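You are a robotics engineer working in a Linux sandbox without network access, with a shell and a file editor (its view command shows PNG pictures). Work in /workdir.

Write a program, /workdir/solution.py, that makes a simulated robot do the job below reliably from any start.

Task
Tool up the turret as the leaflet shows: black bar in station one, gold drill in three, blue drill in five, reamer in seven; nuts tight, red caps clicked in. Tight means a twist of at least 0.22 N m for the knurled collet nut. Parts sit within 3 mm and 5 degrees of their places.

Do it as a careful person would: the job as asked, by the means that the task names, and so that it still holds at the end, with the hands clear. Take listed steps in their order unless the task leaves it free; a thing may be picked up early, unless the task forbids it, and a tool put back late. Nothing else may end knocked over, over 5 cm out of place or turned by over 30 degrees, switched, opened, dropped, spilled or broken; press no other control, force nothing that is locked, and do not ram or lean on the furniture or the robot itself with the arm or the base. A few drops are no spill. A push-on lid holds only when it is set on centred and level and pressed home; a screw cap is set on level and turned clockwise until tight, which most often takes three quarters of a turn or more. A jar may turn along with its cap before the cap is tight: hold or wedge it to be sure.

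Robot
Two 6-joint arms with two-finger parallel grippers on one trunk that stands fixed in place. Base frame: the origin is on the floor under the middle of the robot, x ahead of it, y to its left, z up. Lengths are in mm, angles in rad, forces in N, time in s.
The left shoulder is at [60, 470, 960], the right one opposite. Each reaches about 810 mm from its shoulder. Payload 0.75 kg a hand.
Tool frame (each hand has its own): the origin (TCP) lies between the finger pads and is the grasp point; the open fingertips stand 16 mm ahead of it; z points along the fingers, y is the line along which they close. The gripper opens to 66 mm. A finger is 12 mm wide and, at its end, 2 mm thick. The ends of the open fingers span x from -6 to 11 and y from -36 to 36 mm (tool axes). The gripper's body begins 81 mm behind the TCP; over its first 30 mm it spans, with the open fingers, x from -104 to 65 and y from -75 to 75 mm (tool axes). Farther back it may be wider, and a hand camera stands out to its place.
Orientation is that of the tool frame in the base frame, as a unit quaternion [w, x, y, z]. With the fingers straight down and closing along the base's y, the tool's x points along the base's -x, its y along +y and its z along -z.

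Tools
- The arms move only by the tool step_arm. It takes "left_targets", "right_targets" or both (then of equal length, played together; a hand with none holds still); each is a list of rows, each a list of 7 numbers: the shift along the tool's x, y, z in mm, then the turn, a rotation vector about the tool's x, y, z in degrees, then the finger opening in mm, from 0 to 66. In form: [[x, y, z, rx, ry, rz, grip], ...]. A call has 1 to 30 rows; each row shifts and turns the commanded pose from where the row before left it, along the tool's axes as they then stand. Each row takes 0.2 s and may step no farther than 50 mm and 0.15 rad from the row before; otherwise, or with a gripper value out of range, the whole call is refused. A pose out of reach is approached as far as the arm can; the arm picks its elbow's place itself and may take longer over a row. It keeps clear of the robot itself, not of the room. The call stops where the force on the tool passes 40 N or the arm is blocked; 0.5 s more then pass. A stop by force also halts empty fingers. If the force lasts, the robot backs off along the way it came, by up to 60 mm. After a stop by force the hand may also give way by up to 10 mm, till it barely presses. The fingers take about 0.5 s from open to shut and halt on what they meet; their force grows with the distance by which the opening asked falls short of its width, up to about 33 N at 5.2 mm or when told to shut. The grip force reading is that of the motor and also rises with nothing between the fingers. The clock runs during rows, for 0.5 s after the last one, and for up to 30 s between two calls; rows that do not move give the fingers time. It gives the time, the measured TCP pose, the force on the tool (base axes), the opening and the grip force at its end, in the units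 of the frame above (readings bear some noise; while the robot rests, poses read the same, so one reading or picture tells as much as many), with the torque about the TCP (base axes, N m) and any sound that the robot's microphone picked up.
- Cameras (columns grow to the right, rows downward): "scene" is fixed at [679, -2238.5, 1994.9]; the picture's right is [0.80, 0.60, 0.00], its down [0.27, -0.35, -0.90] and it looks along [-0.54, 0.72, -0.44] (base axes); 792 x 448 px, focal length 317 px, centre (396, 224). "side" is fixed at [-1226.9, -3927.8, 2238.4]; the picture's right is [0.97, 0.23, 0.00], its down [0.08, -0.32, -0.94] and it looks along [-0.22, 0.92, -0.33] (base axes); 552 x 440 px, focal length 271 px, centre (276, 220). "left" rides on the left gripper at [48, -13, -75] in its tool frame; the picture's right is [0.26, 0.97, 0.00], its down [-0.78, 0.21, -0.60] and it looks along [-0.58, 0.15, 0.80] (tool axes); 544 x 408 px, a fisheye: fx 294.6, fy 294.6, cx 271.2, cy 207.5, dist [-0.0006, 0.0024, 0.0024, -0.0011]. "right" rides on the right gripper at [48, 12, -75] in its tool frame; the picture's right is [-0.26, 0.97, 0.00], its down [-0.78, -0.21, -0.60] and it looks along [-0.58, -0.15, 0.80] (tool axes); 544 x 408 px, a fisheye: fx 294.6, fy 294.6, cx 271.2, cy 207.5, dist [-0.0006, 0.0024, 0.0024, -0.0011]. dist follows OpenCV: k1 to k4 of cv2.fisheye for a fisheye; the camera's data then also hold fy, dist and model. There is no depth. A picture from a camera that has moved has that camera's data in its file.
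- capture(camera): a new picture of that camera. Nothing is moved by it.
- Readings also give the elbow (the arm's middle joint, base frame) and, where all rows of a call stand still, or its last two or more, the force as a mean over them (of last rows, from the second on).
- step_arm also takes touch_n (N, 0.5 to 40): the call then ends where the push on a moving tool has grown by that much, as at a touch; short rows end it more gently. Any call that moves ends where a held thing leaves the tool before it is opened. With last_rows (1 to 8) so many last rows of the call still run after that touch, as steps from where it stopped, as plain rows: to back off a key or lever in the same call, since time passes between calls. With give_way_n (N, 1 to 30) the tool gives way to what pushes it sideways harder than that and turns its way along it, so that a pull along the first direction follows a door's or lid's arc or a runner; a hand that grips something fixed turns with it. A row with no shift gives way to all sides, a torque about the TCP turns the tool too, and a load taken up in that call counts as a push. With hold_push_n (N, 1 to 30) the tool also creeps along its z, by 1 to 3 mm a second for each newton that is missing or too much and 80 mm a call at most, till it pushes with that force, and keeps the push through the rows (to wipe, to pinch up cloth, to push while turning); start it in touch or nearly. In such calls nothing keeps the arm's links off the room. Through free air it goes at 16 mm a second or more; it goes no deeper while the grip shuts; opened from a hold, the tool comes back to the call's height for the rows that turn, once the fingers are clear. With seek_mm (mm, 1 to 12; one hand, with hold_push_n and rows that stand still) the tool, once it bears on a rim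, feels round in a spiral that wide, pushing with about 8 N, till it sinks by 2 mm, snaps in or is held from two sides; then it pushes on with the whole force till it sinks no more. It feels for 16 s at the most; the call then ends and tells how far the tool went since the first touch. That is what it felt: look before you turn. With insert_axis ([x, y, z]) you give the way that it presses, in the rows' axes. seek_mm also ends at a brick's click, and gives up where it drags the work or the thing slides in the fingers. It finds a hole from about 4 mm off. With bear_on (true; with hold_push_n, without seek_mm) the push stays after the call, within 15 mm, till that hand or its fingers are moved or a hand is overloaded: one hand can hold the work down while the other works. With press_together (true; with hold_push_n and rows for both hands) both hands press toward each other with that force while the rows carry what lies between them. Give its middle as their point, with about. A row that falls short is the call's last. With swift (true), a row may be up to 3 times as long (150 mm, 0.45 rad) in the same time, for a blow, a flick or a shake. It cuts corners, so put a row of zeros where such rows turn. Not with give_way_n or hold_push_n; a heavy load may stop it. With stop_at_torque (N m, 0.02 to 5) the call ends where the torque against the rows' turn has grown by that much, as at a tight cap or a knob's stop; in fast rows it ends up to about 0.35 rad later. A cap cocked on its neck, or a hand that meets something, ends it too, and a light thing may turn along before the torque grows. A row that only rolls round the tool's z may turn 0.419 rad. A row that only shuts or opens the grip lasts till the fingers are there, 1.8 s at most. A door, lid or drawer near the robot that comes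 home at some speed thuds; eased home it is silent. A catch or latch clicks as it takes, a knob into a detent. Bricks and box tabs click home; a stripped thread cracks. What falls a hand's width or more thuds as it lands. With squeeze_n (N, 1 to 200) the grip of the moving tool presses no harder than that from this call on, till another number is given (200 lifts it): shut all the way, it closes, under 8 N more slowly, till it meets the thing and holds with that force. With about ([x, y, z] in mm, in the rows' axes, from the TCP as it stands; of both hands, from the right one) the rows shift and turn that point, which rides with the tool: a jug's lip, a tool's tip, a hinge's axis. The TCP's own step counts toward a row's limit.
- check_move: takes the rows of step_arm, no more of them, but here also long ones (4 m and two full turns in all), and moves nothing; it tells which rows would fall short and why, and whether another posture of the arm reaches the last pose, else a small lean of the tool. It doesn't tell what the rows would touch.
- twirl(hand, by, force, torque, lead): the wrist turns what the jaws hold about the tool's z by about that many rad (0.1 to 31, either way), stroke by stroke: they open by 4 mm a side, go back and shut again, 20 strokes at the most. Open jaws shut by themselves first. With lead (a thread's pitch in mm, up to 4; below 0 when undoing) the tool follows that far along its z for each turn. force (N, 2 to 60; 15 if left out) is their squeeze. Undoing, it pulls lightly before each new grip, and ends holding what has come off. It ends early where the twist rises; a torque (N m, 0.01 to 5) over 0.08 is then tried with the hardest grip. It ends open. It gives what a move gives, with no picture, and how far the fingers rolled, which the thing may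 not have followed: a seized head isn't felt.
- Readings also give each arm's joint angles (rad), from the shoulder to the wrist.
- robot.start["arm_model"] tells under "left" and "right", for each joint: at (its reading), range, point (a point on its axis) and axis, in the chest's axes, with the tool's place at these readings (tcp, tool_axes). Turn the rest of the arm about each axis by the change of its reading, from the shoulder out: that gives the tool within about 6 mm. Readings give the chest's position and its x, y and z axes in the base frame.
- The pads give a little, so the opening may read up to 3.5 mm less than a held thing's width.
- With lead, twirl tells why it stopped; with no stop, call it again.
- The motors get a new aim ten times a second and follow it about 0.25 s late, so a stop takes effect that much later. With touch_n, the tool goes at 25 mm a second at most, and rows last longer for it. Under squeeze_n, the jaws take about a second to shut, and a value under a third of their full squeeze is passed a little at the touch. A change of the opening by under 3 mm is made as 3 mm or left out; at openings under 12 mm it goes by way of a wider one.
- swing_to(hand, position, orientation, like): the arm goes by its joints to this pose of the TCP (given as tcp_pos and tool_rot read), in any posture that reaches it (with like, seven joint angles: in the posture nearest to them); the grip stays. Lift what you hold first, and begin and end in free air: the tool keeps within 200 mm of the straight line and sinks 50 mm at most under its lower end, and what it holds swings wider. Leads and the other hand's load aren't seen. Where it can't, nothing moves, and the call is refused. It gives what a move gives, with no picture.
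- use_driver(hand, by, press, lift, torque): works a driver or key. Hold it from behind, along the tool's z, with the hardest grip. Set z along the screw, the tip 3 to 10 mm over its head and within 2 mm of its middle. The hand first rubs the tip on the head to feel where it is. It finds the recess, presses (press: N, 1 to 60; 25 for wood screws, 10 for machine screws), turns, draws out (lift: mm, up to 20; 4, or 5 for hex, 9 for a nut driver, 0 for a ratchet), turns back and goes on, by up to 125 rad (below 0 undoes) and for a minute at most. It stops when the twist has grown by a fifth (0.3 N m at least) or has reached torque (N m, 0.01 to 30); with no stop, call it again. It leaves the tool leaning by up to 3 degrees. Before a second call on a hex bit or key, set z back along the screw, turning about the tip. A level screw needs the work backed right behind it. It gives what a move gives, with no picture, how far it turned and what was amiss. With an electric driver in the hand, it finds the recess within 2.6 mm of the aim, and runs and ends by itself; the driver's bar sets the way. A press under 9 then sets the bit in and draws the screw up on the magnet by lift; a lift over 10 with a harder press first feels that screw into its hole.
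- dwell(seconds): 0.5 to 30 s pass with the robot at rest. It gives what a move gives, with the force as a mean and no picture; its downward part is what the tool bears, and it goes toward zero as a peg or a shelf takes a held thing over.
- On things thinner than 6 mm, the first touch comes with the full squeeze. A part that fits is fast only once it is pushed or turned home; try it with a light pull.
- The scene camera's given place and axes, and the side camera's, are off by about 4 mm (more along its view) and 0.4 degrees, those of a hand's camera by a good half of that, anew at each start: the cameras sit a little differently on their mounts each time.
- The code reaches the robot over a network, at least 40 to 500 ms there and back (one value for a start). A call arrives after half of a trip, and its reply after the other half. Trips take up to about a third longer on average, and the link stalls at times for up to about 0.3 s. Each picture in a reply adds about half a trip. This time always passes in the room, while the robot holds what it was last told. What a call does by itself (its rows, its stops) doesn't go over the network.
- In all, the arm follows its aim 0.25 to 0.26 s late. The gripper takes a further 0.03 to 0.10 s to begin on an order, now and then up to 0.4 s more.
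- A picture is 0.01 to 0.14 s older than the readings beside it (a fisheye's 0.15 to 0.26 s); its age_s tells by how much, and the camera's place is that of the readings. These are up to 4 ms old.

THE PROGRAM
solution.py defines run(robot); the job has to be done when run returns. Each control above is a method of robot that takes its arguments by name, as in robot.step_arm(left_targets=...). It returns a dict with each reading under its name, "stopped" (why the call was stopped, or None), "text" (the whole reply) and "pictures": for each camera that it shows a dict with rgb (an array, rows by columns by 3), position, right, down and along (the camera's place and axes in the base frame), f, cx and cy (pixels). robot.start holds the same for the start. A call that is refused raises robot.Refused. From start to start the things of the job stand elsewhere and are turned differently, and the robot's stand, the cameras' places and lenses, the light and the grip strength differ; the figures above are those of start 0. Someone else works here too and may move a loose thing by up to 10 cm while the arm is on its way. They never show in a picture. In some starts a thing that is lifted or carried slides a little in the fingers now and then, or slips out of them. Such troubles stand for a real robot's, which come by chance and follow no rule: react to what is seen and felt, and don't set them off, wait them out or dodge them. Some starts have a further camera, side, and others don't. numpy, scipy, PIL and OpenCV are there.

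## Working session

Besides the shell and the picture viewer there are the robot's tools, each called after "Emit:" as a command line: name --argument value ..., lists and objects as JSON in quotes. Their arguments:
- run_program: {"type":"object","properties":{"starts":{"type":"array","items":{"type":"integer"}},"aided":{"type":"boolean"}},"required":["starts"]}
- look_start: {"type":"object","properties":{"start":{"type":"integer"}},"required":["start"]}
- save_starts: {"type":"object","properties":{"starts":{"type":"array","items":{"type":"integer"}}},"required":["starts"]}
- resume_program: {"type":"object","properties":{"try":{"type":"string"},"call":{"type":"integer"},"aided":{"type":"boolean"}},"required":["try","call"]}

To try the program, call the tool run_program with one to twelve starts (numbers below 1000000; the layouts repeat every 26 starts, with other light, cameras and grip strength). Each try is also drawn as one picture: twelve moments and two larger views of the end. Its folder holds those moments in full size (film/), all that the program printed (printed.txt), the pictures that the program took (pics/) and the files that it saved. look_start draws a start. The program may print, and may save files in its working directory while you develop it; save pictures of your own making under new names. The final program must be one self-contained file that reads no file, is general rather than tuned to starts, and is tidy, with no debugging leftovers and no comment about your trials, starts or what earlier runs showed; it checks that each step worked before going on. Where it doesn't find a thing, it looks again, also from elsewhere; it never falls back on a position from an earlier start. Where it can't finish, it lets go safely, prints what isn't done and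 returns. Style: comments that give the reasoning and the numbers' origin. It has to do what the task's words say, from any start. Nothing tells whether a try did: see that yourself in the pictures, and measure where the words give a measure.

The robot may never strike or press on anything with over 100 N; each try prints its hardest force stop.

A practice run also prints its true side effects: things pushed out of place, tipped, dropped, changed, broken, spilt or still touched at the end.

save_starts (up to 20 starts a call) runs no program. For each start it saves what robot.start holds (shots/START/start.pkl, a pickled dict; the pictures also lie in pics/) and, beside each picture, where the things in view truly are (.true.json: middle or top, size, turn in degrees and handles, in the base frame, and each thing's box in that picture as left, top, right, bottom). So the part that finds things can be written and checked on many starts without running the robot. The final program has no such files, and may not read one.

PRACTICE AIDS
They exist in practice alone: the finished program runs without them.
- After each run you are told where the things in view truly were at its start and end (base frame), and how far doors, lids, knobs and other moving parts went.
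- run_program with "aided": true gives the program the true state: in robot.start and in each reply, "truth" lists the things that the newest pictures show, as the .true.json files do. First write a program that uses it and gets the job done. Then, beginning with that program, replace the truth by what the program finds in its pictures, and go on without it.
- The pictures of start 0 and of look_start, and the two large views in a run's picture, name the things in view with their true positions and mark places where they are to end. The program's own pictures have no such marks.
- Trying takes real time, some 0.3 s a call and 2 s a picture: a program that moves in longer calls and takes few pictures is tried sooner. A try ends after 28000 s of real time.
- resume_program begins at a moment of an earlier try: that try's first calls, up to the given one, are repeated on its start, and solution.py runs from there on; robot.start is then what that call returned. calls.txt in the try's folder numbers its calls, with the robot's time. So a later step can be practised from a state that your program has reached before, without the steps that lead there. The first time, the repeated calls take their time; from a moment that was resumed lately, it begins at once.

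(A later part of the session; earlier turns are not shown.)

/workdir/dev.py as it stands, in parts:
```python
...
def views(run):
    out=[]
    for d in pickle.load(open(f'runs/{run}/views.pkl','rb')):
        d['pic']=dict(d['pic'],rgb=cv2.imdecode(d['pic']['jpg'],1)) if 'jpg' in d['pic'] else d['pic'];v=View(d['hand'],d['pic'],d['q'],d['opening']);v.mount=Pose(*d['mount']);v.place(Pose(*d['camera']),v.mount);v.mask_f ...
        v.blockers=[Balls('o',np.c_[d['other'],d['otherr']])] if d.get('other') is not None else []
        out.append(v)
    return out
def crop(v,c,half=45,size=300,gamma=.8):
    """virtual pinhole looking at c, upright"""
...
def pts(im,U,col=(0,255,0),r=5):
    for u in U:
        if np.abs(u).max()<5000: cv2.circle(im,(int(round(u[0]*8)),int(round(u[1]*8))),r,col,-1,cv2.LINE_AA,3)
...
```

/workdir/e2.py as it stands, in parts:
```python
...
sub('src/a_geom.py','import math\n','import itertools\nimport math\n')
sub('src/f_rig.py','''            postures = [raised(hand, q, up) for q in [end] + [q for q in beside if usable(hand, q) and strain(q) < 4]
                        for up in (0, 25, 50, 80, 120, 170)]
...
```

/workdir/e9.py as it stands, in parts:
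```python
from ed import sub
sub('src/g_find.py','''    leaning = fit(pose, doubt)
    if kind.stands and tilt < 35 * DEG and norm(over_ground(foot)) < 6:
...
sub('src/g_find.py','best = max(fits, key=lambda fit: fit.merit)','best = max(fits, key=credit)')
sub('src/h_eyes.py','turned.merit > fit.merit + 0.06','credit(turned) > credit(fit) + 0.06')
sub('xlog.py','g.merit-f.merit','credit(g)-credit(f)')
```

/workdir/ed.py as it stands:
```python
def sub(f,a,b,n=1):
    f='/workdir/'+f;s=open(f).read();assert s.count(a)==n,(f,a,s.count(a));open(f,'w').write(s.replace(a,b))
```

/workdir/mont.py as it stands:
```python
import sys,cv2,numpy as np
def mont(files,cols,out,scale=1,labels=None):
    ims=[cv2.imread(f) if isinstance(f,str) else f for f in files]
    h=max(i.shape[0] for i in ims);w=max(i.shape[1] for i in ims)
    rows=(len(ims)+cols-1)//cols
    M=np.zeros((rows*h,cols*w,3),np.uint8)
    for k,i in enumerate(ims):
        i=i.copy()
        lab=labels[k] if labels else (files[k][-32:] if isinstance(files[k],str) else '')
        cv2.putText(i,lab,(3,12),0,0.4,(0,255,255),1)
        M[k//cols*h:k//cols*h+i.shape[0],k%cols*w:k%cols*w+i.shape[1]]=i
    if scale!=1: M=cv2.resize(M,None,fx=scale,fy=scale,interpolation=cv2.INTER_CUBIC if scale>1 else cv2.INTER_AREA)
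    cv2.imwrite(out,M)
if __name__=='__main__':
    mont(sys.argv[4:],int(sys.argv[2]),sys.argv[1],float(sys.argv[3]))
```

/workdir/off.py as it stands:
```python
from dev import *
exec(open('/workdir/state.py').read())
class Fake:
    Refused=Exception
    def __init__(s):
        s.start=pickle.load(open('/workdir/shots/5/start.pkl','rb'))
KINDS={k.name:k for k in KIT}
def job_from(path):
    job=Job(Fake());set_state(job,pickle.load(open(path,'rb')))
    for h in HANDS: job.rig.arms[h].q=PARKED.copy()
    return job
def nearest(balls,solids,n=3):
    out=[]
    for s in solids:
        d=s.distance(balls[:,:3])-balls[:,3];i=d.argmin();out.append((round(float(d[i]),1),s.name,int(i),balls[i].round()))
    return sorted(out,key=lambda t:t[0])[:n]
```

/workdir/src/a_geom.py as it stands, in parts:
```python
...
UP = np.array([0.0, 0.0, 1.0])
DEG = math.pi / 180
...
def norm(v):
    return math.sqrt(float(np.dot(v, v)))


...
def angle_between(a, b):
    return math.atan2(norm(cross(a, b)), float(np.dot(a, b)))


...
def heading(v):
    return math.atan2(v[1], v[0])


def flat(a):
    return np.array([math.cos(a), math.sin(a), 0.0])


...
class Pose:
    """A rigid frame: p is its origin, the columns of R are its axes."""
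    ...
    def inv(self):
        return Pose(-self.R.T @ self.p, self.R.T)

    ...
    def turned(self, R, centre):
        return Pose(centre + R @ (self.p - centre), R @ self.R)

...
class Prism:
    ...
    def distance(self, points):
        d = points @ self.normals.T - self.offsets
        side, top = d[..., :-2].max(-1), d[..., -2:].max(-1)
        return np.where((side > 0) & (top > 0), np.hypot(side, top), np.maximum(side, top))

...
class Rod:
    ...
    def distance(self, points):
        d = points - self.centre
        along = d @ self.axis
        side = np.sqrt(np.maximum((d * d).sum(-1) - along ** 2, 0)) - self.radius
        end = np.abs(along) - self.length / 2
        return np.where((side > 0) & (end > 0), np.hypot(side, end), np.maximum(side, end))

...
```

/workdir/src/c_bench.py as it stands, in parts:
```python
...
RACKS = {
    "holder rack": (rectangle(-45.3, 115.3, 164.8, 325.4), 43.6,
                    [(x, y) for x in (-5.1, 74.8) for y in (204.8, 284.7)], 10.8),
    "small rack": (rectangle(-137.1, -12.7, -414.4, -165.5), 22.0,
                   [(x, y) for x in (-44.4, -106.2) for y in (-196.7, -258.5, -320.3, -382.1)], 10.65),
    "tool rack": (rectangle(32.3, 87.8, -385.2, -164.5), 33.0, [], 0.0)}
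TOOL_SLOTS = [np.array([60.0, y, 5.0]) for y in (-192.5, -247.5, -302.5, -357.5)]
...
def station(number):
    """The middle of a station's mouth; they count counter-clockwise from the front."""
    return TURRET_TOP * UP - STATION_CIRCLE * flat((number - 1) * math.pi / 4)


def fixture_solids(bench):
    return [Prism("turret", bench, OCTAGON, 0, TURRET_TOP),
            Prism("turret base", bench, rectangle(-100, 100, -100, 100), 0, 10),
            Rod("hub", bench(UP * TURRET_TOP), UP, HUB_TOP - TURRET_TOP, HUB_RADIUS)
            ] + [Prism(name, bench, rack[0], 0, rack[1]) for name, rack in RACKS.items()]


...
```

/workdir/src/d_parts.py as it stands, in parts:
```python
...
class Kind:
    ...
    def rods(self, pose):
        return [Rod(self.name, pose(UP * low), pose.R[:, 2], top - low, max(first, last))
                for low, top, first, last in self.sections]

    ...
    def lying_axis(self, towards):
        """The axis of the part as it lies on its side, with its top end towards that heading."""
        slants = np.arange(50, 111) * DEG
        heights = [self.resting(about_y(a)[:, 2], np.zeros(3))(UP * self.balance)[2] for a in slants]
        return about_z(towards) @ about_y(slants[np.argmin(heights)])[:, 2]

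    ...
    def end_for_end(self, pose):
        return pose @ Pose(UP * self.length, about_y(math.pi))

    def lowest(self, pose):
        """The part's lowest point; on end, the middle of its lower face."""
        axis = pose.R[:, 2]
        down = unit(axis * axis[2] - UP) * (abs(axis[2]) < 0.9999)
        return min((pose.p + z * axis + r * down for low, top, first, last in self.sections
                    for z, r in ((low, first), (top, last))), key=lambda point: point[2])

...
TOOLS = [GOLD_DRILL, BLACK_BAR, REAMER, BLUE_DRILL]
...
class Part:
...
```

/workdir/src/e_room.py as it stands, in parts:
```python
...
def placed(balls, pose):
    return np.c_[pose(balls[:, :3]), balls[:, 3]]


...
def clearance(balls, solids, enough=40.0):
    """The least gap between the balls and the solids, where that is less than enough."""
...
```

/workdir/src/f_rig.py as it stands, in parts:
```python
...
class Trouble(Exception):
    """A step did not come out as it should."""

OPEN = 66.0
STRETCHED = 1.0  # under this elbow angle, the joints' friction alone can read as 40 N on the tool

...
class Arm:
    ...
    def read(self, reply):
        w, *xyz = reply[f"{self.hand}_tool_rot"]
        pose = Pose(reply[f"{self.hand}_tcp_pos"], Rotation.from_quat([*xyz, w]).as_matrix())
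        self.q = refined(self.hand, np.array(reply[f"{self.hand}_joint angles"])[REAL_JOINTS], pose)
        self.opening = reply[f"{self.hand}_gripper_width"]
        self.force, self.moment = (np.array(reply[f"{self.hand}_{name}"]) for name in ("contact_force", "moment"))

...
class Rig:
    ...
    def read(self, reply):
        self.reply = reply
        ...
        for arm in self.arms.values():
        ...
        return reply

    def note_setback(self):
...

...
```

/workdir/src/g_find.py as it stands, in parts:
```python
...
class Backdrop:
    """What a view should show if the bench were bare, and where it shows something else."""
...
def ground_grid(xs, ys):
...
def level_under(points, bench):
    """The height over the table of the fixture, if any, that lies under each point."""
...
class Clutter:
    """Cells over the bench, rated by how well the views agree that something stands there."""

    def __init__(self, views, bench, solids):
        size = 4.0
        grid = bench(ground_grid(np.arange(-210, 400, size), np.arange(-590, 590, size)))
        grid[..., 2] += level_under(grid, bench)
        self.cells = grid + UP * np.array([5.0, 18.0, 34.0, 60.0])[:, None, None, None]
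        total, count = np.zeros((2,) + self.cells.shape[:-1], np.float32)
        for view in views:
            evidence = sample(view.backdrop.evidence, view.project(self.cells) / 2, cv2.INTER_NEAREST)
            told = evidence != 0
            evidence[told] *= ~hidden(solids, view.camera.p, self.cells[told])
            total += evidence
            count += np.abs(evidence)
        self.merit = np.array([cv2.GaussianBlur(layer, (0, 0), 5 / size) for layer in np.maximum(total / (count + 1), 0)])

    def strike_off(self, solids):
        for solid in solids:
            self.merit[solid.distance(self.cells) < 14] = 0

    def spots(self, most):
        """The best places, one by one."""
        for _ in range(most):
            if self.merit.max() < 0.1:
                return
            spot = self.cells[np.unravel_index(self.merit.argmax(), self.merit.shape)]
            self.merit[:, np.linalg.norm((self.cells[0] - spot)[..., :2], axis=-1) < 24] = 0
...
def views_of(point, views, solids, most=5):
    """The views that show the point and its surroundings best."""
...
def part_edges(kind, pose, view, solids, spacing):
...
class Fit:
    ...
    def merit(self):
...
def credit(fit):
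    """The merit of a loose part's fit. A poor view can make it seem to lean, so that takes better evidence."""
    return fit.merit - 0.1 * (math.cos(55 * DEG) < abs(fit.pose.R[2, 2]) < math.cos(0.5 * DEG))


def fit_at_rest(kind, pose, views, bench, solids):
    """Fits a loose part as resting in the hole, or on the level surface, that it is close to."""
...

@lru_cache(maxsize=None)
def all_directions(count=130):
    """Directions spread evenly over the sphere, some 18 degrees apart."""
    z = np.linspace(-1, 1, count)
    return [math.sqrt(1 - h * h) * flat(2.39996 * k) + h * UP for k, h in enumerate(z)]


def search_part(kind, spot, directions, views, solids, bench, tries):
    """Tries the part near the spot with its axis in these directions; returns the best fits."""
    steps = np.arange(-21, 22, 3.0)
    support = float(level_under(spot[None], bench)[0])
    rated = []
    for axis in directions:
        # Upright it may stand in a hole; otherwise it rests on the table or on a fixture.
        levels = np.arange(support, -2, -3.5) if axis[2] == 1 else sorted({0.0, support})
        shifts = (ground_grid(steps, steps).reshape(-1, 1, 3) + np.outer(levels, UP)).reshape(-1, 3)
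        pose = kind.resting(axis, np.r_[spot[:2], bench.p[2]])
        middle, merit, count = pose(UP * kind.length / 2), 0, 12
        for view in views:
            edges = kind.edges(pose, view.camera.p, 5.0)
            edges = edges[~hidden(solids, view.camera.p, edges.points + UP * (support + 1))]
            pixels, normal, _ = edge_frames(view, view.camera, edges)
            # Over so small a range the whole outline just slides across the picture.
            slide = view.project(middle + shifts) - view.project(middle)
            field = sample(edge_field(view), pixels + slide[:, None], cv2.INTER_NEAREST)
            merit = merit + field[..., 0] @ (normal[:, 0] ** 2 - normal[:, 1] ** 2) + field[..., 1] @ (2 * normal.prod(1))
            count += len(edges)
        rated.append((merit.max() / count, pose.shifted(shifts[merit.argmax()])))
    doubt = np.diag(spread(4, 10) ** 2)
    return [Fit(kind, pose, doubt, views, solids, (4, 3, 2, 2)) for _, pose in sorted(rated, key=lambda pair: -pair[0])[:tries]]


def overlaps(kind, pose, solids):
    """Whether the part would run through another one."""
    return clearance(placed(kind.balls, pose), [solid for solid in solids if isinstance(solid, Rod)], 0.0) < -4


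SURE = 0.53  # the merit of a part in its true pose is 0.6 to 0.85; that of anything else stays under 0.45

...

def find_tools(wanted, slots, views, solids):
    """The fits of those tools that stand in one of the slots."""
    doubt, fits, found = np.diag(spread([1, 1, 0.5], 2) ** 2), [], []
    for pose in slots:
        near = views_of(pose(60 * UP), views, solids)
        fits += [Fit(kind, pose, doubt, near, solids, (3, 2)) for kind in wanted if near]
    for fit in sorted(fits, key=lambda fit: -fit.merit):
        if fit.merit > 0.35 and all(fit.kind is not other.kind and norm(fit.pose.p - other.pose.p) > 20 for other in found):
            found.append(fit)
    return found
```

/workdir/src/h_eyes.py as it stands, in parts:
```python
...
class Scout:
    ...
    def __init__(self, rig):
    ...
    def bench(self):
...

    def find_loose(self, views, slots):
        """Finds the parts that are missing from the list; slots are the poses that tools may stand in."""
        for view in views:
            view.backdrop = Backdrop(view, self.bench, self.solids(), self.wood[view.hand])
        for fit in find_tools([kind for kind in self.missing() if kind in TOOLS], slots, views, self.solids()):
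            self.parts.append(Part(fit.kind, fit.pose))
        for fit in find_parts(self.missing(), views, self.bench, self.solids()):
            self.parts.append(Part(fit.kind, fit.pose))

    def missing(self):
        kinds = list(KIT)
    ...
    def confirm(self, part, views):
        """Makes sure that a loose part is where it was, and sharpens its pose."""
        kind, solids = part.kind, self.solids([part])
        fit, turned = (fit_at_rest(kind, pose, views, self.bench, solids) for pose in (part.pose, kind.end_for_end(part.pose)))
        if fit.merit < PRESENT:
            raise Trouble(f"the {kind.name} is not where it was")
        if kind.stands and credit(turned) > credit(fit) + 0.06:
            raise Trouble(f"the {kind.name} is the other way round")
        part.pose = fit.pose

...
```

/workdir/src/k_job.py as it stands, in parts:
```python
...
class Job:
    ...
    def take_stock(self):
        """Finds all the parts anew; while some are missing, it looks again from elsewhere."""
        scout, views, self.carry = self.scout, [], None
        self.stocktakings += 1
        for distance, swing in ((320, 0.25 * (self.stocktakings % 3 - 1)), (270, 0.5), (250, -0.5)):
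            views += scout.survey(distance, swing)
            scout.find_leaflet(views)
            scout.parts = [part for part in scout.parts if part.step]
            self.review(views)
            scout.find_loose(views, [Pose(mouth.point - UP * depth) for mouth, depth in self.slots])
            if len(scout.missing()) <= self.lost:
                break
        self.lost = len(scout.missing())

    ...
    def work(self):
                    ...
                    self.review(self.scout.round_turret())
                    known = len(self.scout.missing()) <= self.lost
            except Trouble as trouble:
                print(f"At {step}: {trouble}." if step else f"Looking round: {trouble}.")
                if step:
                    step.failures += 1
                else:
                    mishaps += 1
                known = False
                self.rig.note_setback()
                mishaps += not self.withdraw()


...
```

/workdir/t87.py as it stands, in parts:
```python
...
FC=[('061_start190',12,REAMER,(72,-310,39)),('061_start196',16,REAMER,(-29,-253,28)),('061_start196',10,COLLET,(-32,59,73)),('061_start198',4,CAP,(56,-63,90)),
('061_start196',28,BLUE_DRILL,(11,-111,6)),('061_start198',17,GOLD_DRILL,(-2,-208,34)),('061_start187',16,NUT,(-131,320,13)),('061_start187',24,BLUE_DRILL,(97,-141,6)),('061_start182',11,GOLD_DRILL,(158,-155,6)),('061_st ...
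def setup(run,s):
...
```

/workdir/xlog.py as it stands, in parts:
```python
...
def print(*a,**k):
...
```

View /workdir/v/a.png

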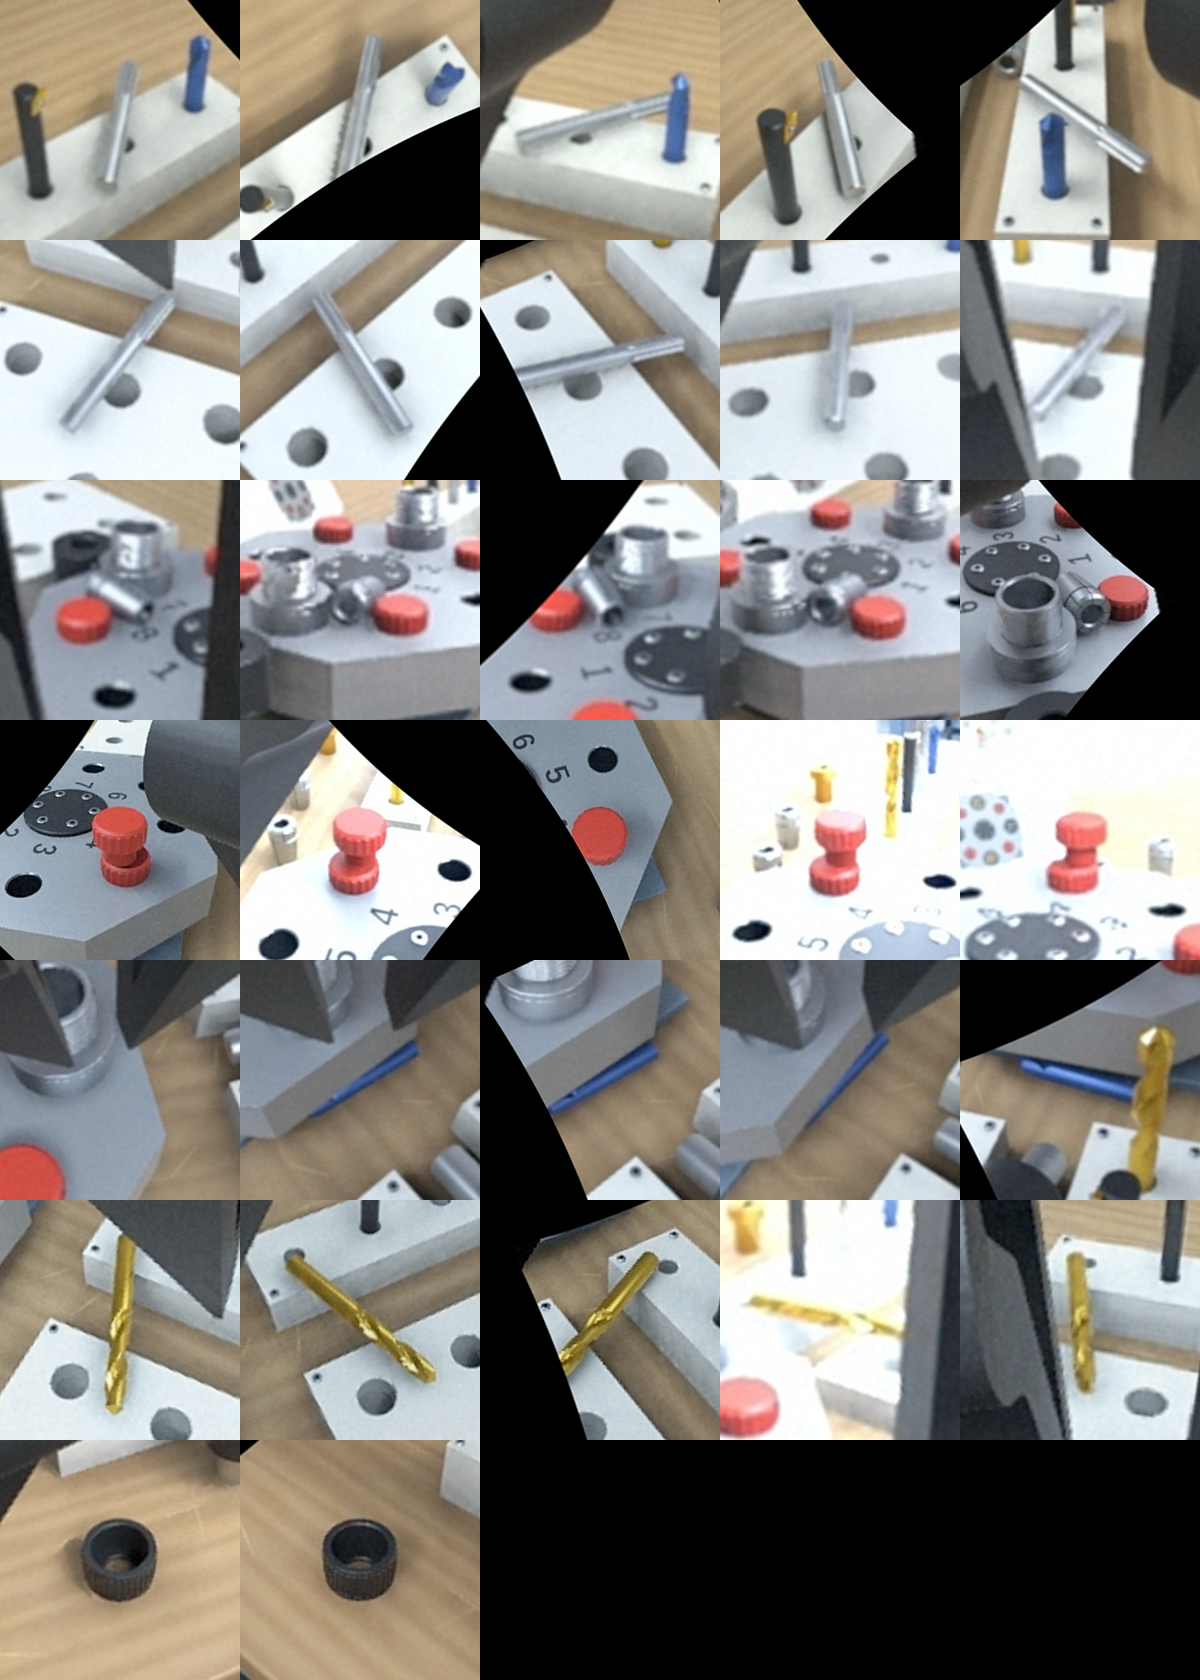

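```bash
cd /workdir && grep -h "confirm v" runs/061_*/log.txt -B1 | grep -v "^--" | paste - - | sed -E 's/^TAKE ([a-z ]+) (left|right).*flip(-?[0-9.]+).*/\1 \3/' | grep -v TAKE | grep -E "^[a-z ]+ -?[0-9.]+$" | awk '{k=$1" "$2; if($2 ~ /^-?[0-9]/) k=$1; a[k]=a[k]" "$NF} END{for(k in a) print k, a[k]}' | cut -c1-300
cat > e_a.py <<'EOF'
from ed import sub
# ---- finding
sub('src/g_find.py','''    def __init__(self, views, bench, solids):
        size = 4.0
        grid = bench(ground_grid(np.arange(-210, 400, size), np.arange(-590, 590, size)))
        grid[..., 2] += level_under(grid, bench)
''','''    def __init__(self, views, bench, solids):
        size = 4.0
        grid = bench(ground_grid(np.arange(-210, 400, size), np.arange(-590, 590, size)))
        level = level_under(grid, bench)
        grid[..., 2] += level
''')
sub('src/g_find.py','''for layer in np.maximum(total / (count + 1), 0)])

    def strike_off(self, solids):
        for solid in solids:
            self.merit[solid.distance(self.cells) < 14] = 0
''','''for layer in np.maximum(total / (count + 1), 0)])
        # Steel hardly shows on steel, so all of the fixtures' tops is worth a try in the end.
        self.merit[0] = np.maximum(self.merit[0], 0.11 * (level > 20))
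        self.strike_off(solids)

    def strike_off(self, solids):
        for solid in solids:
            if isinstance(solid, Rod):
                self.merit[solid.distance(self.cells) < (14 if solid.name != "hub" else 0)] = 0
            elif solid.name == "leaflet base":
                self.merit[:, solid.distance(self.cells[0]) < 4] = 0
''')
sub('src/g_find.py','''    """Whether the part would run through another one."""
    return clearance(placed(kind.balls, pose), [solid for solid in solids if isinstance(solid, Rod)], 0.0) < -4
''','''    """Whether the part would run through another one or the leaflet, whose edges look much like a rod."""
    others = [solid for solid in solids if isinstance(solid, Rod) or solid.name == "leaflet"]
    return clearance(placed(kind.balls, pose), others, 0.0) < -4
''')
s=open('src/g_find.py').read()
a=s.index('SURE = 0.53');b=s.index('def find_tools')
s=s[:a]+'''# The merit of a part in its true pose is 0.55 to 0.85; that of anything else seldom passes 0.45.
SURE, PLAIN = 0.53, 0.65


def find_parts(wanted, views, bench, solids, effort):
    """Finds as many of the wanted kinds as it can, where no solid is as yet; returns their fits.

    Most parts stand upright, which is quick to try. What is left over is then tried in any pose,
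    as many times as the effort says.
    """
    wanted, solids, found, doubtful, spare = list(wanted), list(solids), [], [], []
    clutter = Clutter(views, bench, solids)

    def fits_at(spot, kinds, directions, tries):
        near = views_of(spot, views, solids)
        fits = [fit_at_rest(kind, pose, views_of(fit.middle, views, solids) or near, bench, solids)
                for kind in dict.fromkeys(kinds) if near
                for fit in search_part(kind, spot, directions, near, solids, bench, tries) if fit.merit > SURE - 0.06
                for pose in ((fit.pose, kind.end_for_end(fit.pose)) if kind.stands else (fit.pose,))]
        return [fit for fit in fits if fit.merit > SURE]

    def take_best(fits):
        fits = [fit for fit in fits if fit.kind in wanted and not overlaps(fit.kind, fit.pose, solids)]
        if fits:
            best = max(fits, key=credit)
            found.append(best)
            wanted.remove(best.kind)
            solids.extend(best.kind.rods(best.pose))
            clutter.strike_off(best.kind.rods(best.pose))
        return bool(fits)

    for spot in clutter.spots(50):
        upright = fits_at(spot, wanted, [UP], 1)
        if upright and not any(fit.merit > PLAIN and angle_between(fit.pose.R[:, 2], UP) < 8 * DEG for fit in upright):
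            # A squat part on its side passes fairly well for one that stands.
            upright += fits_at(spot, [fit.kind for fit in upright], all_directions(), 6)
        if not take_best(upright):
            doubtful.append(spot)
    for spot in itertools.chain(doubtful, clutter.spots(effort)):
        if effort > 0 and all(rod.distance(spot) > 10 for rod in solids if isinstance(rod, Rod) and rod.name != "hub"):
            effort -= len(set(wanted))
            fits = fits_at(spot, wanted, all_directions(), 6)
            # A middling fit has to wait, in case a better one turns up elsewhere.
            spare += fits
            if any(credit(fit) > PLAIN for fit in fits):
                take_best(fits)
    while take_best(spare):
        pass
    return found


'''+s[b:]
open('src/g_find.py','w').write(s)
sub('src/g_find.py','''    """The merit of a loose part's fit. A poor view can make it seem to lean, so that takes better evidence."""
    return fit.merit - 0.1 * (math.cos(55 * DEG) < abs(fit.pose.R[2, 2]) < math.cos(0.5 * DEG))
''','''    """The merit of a loose part's fit. Leaning and standing on its head are rare, so they take better evidence."""
    upward = fit.pose.R[2, 2]
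    return fit.merit - 0.1 * (math.cos(55 * DEG) < abs(upward) < math.cos(0.5 * DEG)) - 0.03 * (upward < -0.9)
''')
sub('src/h_eyes.py','def find_loose(self, views, slots):','def find_loose(self, views, slots, effort):')
sub('src/h_eyes.py','views, self.bench, self.solids()):\n            self.parts.append(Part(fit.kind, fit.pose))\n\n    def missing','views, self.bench, self.solids(), effort):\n            self.parts.append(Part(fit.kind, fit.pose))\n\n    def missing')
sub('src/h_eyes.py','''        if kind.stands and credit(turned) > credit(fit) + 0.06:
            raise Trouble(f"the {kind.name} is the other way round")
''','''        if kind.stands and credit(turned) > credit(fit) + 0.05:
            part.pose = turned.pose
            raise Surprise(f"the {kind.name} is the other way round")
''')
sub('src/f_rig.py','''OPEN = 66.0
''','''class Surprise(Trouble):
    """A part lies otherwise than was planned for, but how is known."""


OPEN = 66.0
''')
sub('src/k_job.py','''        for distance, swing in ((320, 0.25 * (self.stocktakings % 3 - 1)), (270, 0.5), (250, -0.5)):
''','''        for distance, swing, effort in ((320, 0.25 * (self.stocktakings % 3 - 1), 60), (270, 0.5, 90), (250, -0.5, 300)):
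''')
sub('src/k_job.py','for mouth, depth in self.slots])\n            if len','for mouth, depth in self.slots], effort)\n            if len')
sub('src/k_job.py','''                known = False
                self.rig.note_setback()
''','''                known = isinstance(trouble, Surprise)
                self.rig.note_setback()
''')
EOF
python3 e_a.py && cat t83.py | cut -c1-260
```

```text
red cap  -0.47 -0.46 -0.48 -0.37 -0.56 -0.48 -0.41 -0.45 -0.41 -0.47 -0.50 -0.47 -0.48 -0.43 -0.50 -0.50 -0.37 -0.45 -0.52 -0.38 -0.41 -0.39 -0.48 -0.30 -0.04 -0.19 -0.47 -0.50 -0.42 -0.39
reamer  -0.00 -0.00 0.00 0.00 0.00 0.00 0.00 -0.00
spring collet  -0.29 -0.31 -0.18 -0.14 -0.23 -0.22 -0.20 -0.19 -0.26 -0.28 -0.23 -0.23
black bar  -0.00 -0.00 -0.00 -0.00 -0.00
boring holder  -0.43 -0.32 -0.46 -0.54 -0.59 -0.56 -0.50 -0.69 -0.66 -0.38 -0.45 -0.56 -0.62 -0.62 -0.54 -0.38 -0.53 -0.45
gold drill  0.00 -0.02 0.00 -0.03 0.00
collet nut  -0.24 -0.14 -0.20 -0.19 -0.11 -0.20 0.08 0.15 -0.21
blue drill  0.00 0.00 -0.06 -0.00 -0.06 0.00 -0.09 -0.00 0.00 -0.00
reducing sleeve  -0.55 -0.66 -0.47 -0.60 -0.56 -0.58 -0.46 -0.54 -0.56 -0.64 -0.52 -0.55 -0.52 -0.54
collet holder  -0.36 -0.42 -0.42 -0.49 -0.50 -0.52 -0.34 -0.48 -0.46 -0.43 -0.42 -0.41 -0.40
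# refind loose parts from the last 18 views before a state; compare with truth
from off import *
KN={'boring holder':BORING_HOLDER,'collet holder':COLLET_HOLDER,'reducing sleeve':SLEEVE,'spring collet':COLLET,'knurled collet nut':NUT,'blanking cap':CAP,'twist drill':GOLD_DRILL,'boring bar':BLACK_BAR,'reamer':REAMER,'short spot drill':BLUE_DRILL}
import re
for run in sys.argv[1:]:
    job=job_from(f'runs/{run}/state_0.pkl');sc=job.scout;B=sc.bench
    call=int(re.search(r'STATE 0 call (\d+)',open(f'runs/{run}/log.txt').read())[1])
    D=pickle.load(open(f'runs/{run}/views.pkl','rb'));D=[d for d in D if d['call']<=call][12:];W=[]
    for d in D:
        d['pic']=dict(d['pic'],rgb=cv2.imdecode(d['pic']['jpg'],1));v=View(d['hand'],d['pic'],d['q'],d['opening']);v.mount=Pose(*d['mount']);v.place(B@Pose(*d['camera']),v.mount);v.mask_fingers(v.mount)
        v.blockers=[Balls('o',np.c_[B(d['other']),d['otherr']])];W.append(v)
    T={(t['name'],tuple(t['centre'])):t for d in D for t in d['truth'] if t['name'] in KN};O=D[-1]['O']
    old=list(sc.parts);sc.parts=[];t0=time.time();sc.find_loose(W,[Pose(m.point-UP*d) for m,d in job.slots])
    def errs(parts):
        out=[]
        for p in parts:
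            m=B.inv()(p.middle)+O;t=min((t for t in T.values() if KN[t['name']] is p.kind),key=lambda t:norm(t['centre']-m))
            out.append((norm(t['centre']-m),abs(angle_between(p.pose.R[:,2],UP)/DEG-t['tilt']),p.kind.name))
        return out
    for nm,P in(('old',old),('new',sc.parts)):
        E=errs(P);print(run,nm,len(P),'mean %.1f'%np.mean([e[0] for e in E]),[(round(e[0],1),round(e[1]),e[2]) for e in E if e[0]>2.5 or e[1]>4])
    if len(sys.argv)==2:
        print([(t['centre'],t['tilt']) for t in T.values() if t['name']=='spring collet'])
        for P in (old,sc.parts): print([((B.inv()(p.middle)+O).round(),p.pose.R[:,2].round(2)) for p in P if p.kind is COLLET])
        for p in sc.parts:
            if p.kind is COLLET:
                S=sc.solids([p]);near=views_of(p.middle,W,S)
                for ax in (UP,-UP):
                    f=Fit(COLLET,COLLET.resting(ax,p.middle*[1,1,0]+UP*B.p[2]),STANDING,near,S,(7,4,3,2));print(len(near),ax,(B.inv()(f.middle)+O).round(1),round(f.merit,2),f.count)
        import dev
        osp=dev.search_part
        def sp(kind,spot,dirs,views,solids,bench,tries):
            r=osp(kind,spot,dirs,views,solids,bench,tries)
            if kind is COLLET and max(f.merit for f in r)>.4: print('spot',(B.inv()(spot)+O).round(),len(views),[((B.inv()(f.middle)+O).round(),round(angle_between(f.pose.R[:,2],UP)/DEG),round(f.merit,2)) for f in r])
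            return r
        dev.search_part=sp;sc.parts=[];sc.find_loose(W,[Pose(m.point-UP*d) for m,d in job.slots])
```

```bash
cd /workdir && python3 - <<'EOF'
from ed import sub
sub('src/g_find.py','''        if effort > 0 and all(rod.distance(spot) > 10 for rod in solids if isinstance(rod, Rod) and rod.name != "hub"):
''','''        if effort <= 0 or not wanted:
            break
        if clutter.is_open(spot):
''')
sub('src/g_find.py','''        self.strike_off(solids)

    def strike_off(self, solids):
        for solid in solids:
            if isinstance(solid, Rod):
                self.merit[solid.distance(self.cells) < (14 if solid.name != "hub" else 0)] = 0
            elif solid.name == "leaflet base":
                self.merit[:, solid.distance(self.cells[0]) < 4] = 0
''','''        self.known = []
        for solid in solids:
            if solid.name == "leaflet base":
                self.merit[:, solid.distance(self.cells[0]) < 4] = 0
            elif isinstance(solid, Rod) and solid.name != "hub":
                self.strike_off([solid])

    def strike_off(self, rods):
        self.known += rods
        for rod in rods:
            self.merit[rod.distance(self.cells) < 12] = 0

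    def is_open(self, spot):
        return all(rod.distance(spot) > 10 for rod in self.known)
''')
EOF
sed -i 's/for m,d in job.slots\])/for m,d in job.slots],60)/g' t83.py
cat > t88.py <<'EOF'
from t87 import *
for k in map(int,sys.argv[1:]):
    run,s,kind,c=FC[k];job,V=setup(run,s);sc=job.scout;B=sc.bench;c=B(c)
    for n,effort in ((18,60),(36,90),(54,300)):
        t=time.time();sc.parts=[p for p in sc.parts if p.step]
        sc.find_loose(V[:n],[Pose(m.point-UP*d) for m,d in job.slots],effort)
        print(k,run,s,kind.name,n,len(V),'t%.0f'%(time.time()-t),'missing',[m.name for m in sc.missing()],[(p.kind.name,(p.middle-c).round(),p.pose.R[:,2].round(2)) for p in job.loose if p.pose.R[2,2]<.99 or norm(p.middle-c)<20],flush=True)
        if not sc.missing(): break
EOF
ulimit -v 3000000; (python3 t88.py 0 2 4 6 8 > v/o1.txt 2>&1 &) ; timeout 560 python3 t88.py 1 5 7 9 3 > v/o2.txt 2>&1; cat v/o1.txt v/o2.txt | sed 's/array//g' | cut -c1-330
```

```text
0 061_start190 12 reamer 18 36 t49 missing [] [('reamer', ([ 42., 274.,  -6.]), ([-0.26, -0.78,  0.56])), ('spring collet', ([-93., 123., -24.]), ([ 0.1 ,  0.91, -0.4 ]))]
2 061_start196 10 spring collet 18 36 t34 missing [] [('spring collet', ([ 419., -390.,  -61.]), ([-0.21, -0.97,  0.15]))]
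4 061_start196 28 blue drill 18 53 t74 missing ['blue drill'] [('reducing sleeve', ([38., 86., 69.]), ([-0.69, -0.7 ,  0.16])), ('boring holder', ([ -0., -99.,  16.]), ([-0.09, -0.95,  0.29])), ('reamer', ([ 197., -127.,    0.]), ([ 0.13, -0.99, -0.01])), ('spring collet', ([ -33., -120.,   10.]), ([-0.04, -0.99, -0.12]))]
4 061_start196 28 blue drill 36 53 t100 missing [] [('boring holder', ([ -0., -99.,  16.]), ([-0.09, -0.95,  0.28])), ('reducing sleeve', ([38., 86., 69.]), ([-0.69, -0.7 ,  0.17])), ('blue drill', ([-2., -3.,  3.]), ([ 0.98, -0.18,  0.06])), ('spring collet', ([-42., 170.,  68.]), ([-0.13,  0.98,  0.14])), ('reamer', ([344., 19
6 061_start187 16 collet nut 18 17 t6 missing [] [('collet nut', ([ 0.,  0., -0.]), ([ 0.,  0., -1.]))]
8 061_start182 11 gold drill 18 18 t39 missing ['gold drill'] []
8 061_start182 11 gold drill 36 18 t64 missing ['gold drill'] []
1 061_start196 16 reamer 18 18 t44 missing [] [('reamer', ([ 407., -124.,  -19.]), ([ 0.91, -0.41, -0.06])), ('spring collet', ([352., -86., -14.]), ([-0.39, -0.89,  0.24]))]
5 061_start198 17 gold drill 18 17 t40 missing ['red cap'] [('spring collet', ([-20.,  22., -18.]), ([ 0.02,  0.95, -0.31])), ('gold drill', ([23.,  9.,  3.]), ([0.92, 0.36, 0.17]))]
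5 061_start198 17 gold drill 36 17 t54 missing ['red cap'] [('spring collet', ([-20.,  22., -18.]), ([ 0.02,  0.95, -0.31])), ('gold drill', ([23.,  9.,  3.]), ([0.92, 0.36, 0.17]))]
5 061_start198 17 gold drill 54 17 t185 missing ['red cap'] [('spring collet', ([-20.,  22., -18.]), ([ 0.02,  0.95, -0.31])), ('gold drill', ([23.,  9.,  3.]), ([0.92, 0.36, 0.17]))]
7 061_start187 24 blue drill 18 18 t8 missing [] [('collet nut', ([-228.,  461.,    7.]), ([ 0., -0., -1.])), ('blue drill', ([4., 2., 0.]), ([ 0.86,  0.51, -0.02]))]
9 061_start182 19 reducing sleeve 18 32 t43 missing ['reducing sleeve'] []
9 061_start182 19 reducing sleeve 36 32 t92 missing [] [('reducing sleeve', ([3., 1., 3.]), ([-0.39,  0.21, -0.9 ]))]
3 061_start198 4 red cap 18 51 t62 missing ['red cap'] []
```

```bash
cd /workdir && cat > t89.py <<'EOF'
from t87 import *
import dev
ims=[]
for k in map(int,sys.argv[1:]):
    run,s,kind,c=FC[k];job,V=setup(run,s);sc=job.scout;B=sc.bench;c=B(c);V=V[:18]
    sc.parts=[p for p in sc.parts if p.step]
    for v in V: v.backdrop=Backdrop(v,B,sc.solids(),sc.wood[v.hand])
    for fit in find_tools([kind for kind in sc.missing() if kind in TOOLS],[Pose(m.point-UP*d) for m,d in job.slots],V,sc.solids()): sc.parts.append(Part(fit.kind,fit.pose))
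    F=find_parts(sc.missing(),V,B,sc.solids(),60)
    print(k,'leaflet',sc.leaflet.p,heading(sc.leaflet.R[:,0])/DEG,'true in leaflet frame',(B@sc.leaflet).inv()(c))
    for f in F:
        if f.pose.R[2,2]<.99:
            print('  ',f.kind.name,B.inv()(f.middle),f.pose.R[:,2],'a%.2f c%.2f n%d'%(f.agrees,f.coloured,f.count),len(f.views),'pen %.1f'%clearance(placed(f.kind.balls,f.pose),sc.solids()))
            row=[]
            for v in f.views[:5]:
                im,pr=crop(v,f.middle,70,240);pts(im,pr(part_edges(f.kind,f.pose,v,f.solids,4.).points));row.append(im)
            ims.append(np.hstack(row+[np.zeros((240,240,3),np.uint8)]*(5-len(row))))
if ims: cv2.imwrite('v/a%s.png'%sys.argv[1],np.vstack(ims))
EOF
ulimit -v 3000000; (python3 t89.py 0 2 > v/o1.txt 2>&1 &) ; timeout 560 python3 t89.py 1 8 > v/o2.txt 2>&1; sleep 15; cat v/o1.txt v/o2.txt; python3 -c "
import cv2,numpy as np
cv2.imwrite('v/a.png',np.vstack([cv2.imread('v/a0.png'),cv2.imread('v/a1.png')]))"
```

```text
0 leaflet [235. -25.   0.] 4.5 true in leaflet frame [-184.86 -271.33   39.  ]
   reamer [113.64 -36.44  33.46] [-0.26 -0.78  0.56] a0.65 c1.00 n73 1 pen -10.8
   spring collet [ -21.35 -186.56   14.97] [ 0.1   0.91 -0.4 ] a0.54 c1.00 n170 5 pen -15.8
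2 leaflet [ 181. -100.    0.] 4.5 true in leaflet frame [-199.87  175.22   73.  ]
   spring collet [ 386.6  -330.76   11.98] [-0.21 -0.97  0.15] a0.67 c1.00 n46 1 pen -1.9
1 leaflet [ 181. -100.    0.] 6.0 true in leaflet frame [-224.84 -130.21   28.  ]
   reamer [ 377.88 -377.45    8.95] [ 0.91 -0.41 -0.06] a0.70 c1.00 n118 1 pen 0.4
   spring collet [ 323.32 -338.96   13.6 ] [-0.39 -0.89  0.24] a0.63 c1.00 n78 1 pen -1.4
8 leaflet [199.  15.   0.] 0.0 true in leaflet frame [ -41. -170.    6.]
```

View /workdir/v/a.png

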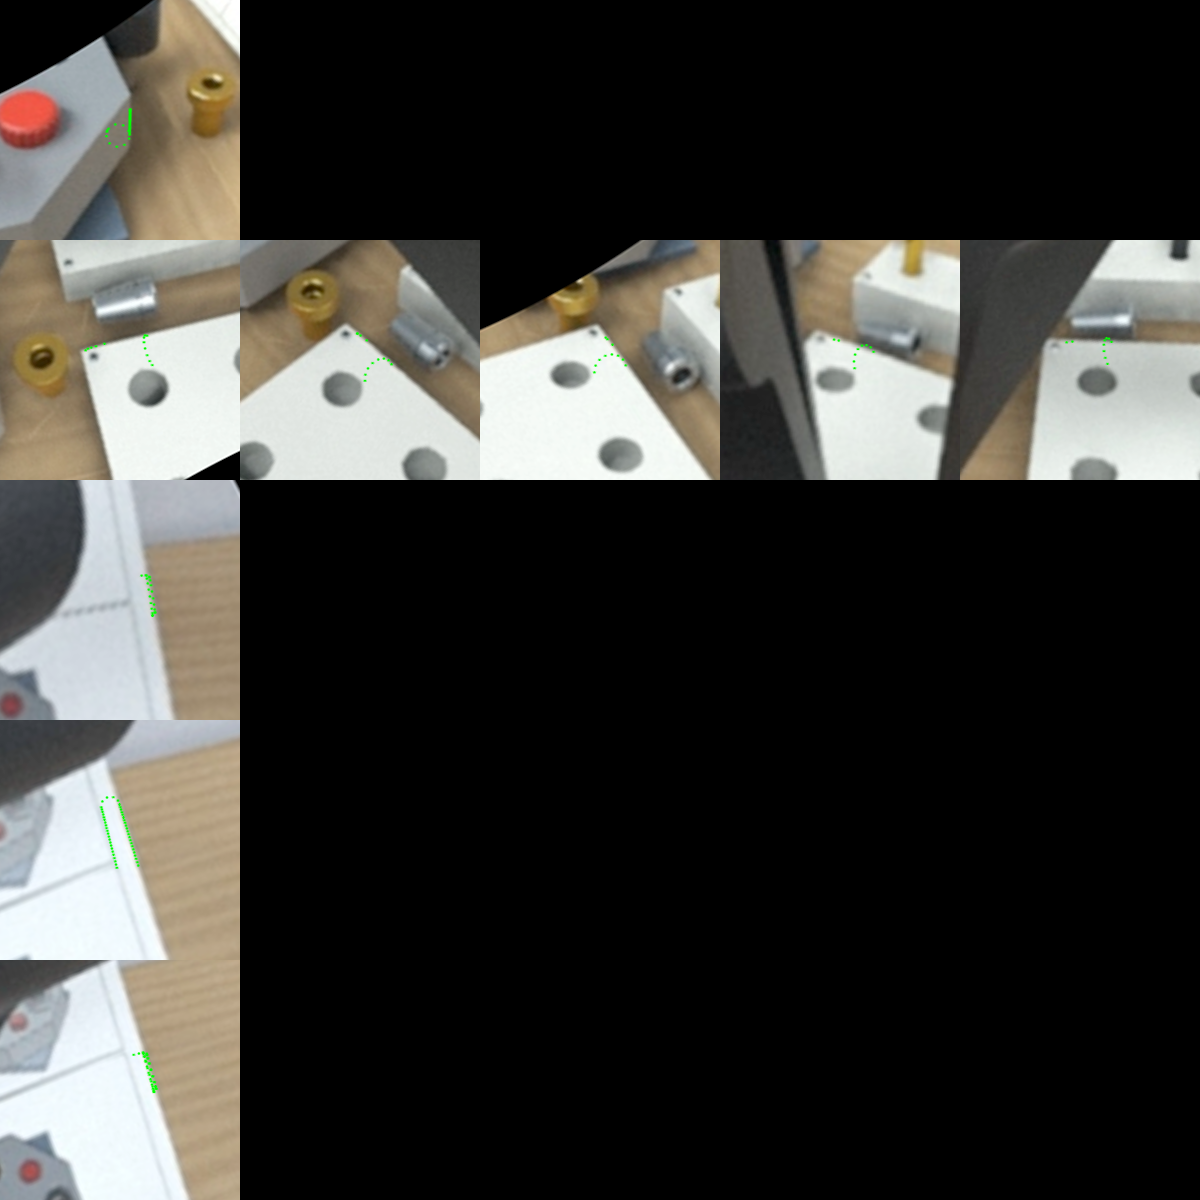

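```bash
cd /workdir && python3 - <<'EOF'
from ed import sub
s=open('src/g_find.py').read()
a=s.index('@lru_cache(maxsize=None)\ndef all_directions');b=s.index('def search_part')
s=s[:a]+'''@lru_cache(maxsize=None)
def any_direction(kind):
    """Directions for a part's axis: some 18 degrees apart all over the sphere, and closer as it lies."""
    sphere = [math.sqrt(1 - h * h) * flat(2.39996 * k) + h * UP for k, h in enumerate(np.linspace(-1, 1, 130))]
    return sphere + [kind.lying_axis(a) for a in np.linspace(0, 2 * math.pi, round(kind.length / 2), endpoint=False)]


'''+s[b:]
a=s.index('def overlaps');b=s.index('# The merit of a part in its true')
s=s[:a]+'''def is_credible(fit, bench, solids):
    """Whether a part can be there, and shows more of itself than a scrap that any stray edge would match."""
    low = bench.inv()(fit.kind.lowest(fit.pose))
    in_hole = min(norm(low[:2] - hole) for hole in HOLES) < 12
    others = [solid for solid in solids if isinstance(solid, Rod) or not in_hole]
    return (fit.pose.R[2, 2] > 0.99 or fit.count > 150) and clearance(placed(fit.kind.balls, fit.pose), others, 0.0) > -4


'''+s[b:]
open('src/g_find.py','w').write(s)
sub('src/g_find.py','not overlaps(fit.kind, fit.pose, solids)]','is_credible(fit, bench, solids)]')
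sub('src/g_find.py','''    def fits_at(spot, kinds, directions, tries):
        near = views_of(spot, views, solids)
        fits = [fit_at_rest(kind, pose, views_of(fit.middle, views, solids) or near, bench, solids)
                for kind in dict.fromkeys(kinds) if near
                for fit in search_part(kind, spot, directions, near, solids, bench, tries) if fit.merit > SURE - 0.06
                for pose in ((fit.pose, kind.end_for_end(fit.pose)) if kind.stands else (fit.pose,))]
        return [fit for fit in fits if fit.merit > SURE]
''','''    def fits_at(spot, kinds, upright):
        near = views_of(spot, views, solids)
        fits = [fit_at_rest(kind, pose, views_of(fit.middle, views, solids) or near, bench, solids)
                for kind in dict.fromkeys(kinds) if near
                for fit in search_part(kind, spot, [UP] if upright else any_direction(kind), near, solids, bench)
                if fit.merit > SURE - 0.06 for pose in (fit.pose, kind.end_for_end(fit.pose))]
        return [fit for fit in fits if fit.merit > SURE and is_credible(fit, bench, solids)]
''')
sub('src/g_find.py','fits_at(spot, wanted, [UP], 1)','fits_at(spot, wanted, True)')
sub('src/g_find.py','fits_at(spot, [fit.kind for fit in upright], all_directions(), 6)','fits_at(spot, [fit.kind for fit in upright], False)')
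sub('src/g_find.py','fits_at(spot, wanted, all_directions(), 6)','fits_at(spot, wanted, False)')
sub('src/g_find.py','solids, bench, tries):','solids, bench):')
sub('src/g_find.py','key=lambda pair: -pair[0])[:tries]]','key=lambda pair: -pair[0])[:6]]')
sub('src/c_bench.py','''def fixture_solids(bench):''','''HOLES = [station(number)[:2] for number in range(1, 9)] + [slot[:2] for slot in TOOL_SLOTS] + [
    hole for _, _, holes, _ in RACKS.values() for hole in holes]


def fixture_solids(bench):''')
EOF
ulimit -v 3000000; (python3 t88.py 0 2 6 8 > v/o1.txt 2>&1 &) ; timeout 560 python3 t88.py 1 7 9 > v/o2.txt 2>&1; sleep 60; cat v/o1.txt v/o2.txt | sed 's/array//g' | cut -c1-330
```

```text
0 061_start190 12 reamer 18 36 t53 missing ['spring collet'] [('reamer', ([208., 516.,  -7.]), ([-0.79, -0.31, -0.53]))]
0 061_start190 12 reamer 36 36 t101 missing ['spring collet'] [('reamer', ([200.,  83.,   8.]), ([-0.5 , -0.02, -0.86]))]
0 061_start190 12 reamer 54 36 t329 missing ['spring collet'] [('reamer', ([152., 180., -16.]), ([ 0.36,  0.87, -0.35]))]
2 061_start196 10 spring collet 18 36 t49 missing [] [('spring collet', ([ 0., -0.,  1.]), ([-0.13,  0.98,  0.13]))]
1 061_start196 16 reamer 18 18 t48 missing [] [('spring collet', ([ -2., 312.,  45.]), ([-0.1 ,  0.99,  0.09])), ('reamer', ([ 423., -131.,  -19.]), ([-0.93,  0.37, -0.07]))]
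7 061_start187 24 blue drill 18 18 t8 missing [] [('collet nut', ([-228.,  461.,    7.]), ([ 0., -0., -1.])), ('blue drill', ([4., 2., 0.]), ([ 0.86,  0.51, -0.02]))]
9 061_start182 19 reducing sleeve 18 32 t46 missing ['reducing sleeve'] []
9 061_start182 19 reducing sleeve 36 32 t98 missing ['reducing sleeve'] []
9 061_start182 19 reducing sleeve 54 32 t273 missing ['reducing sleeve'] []
```

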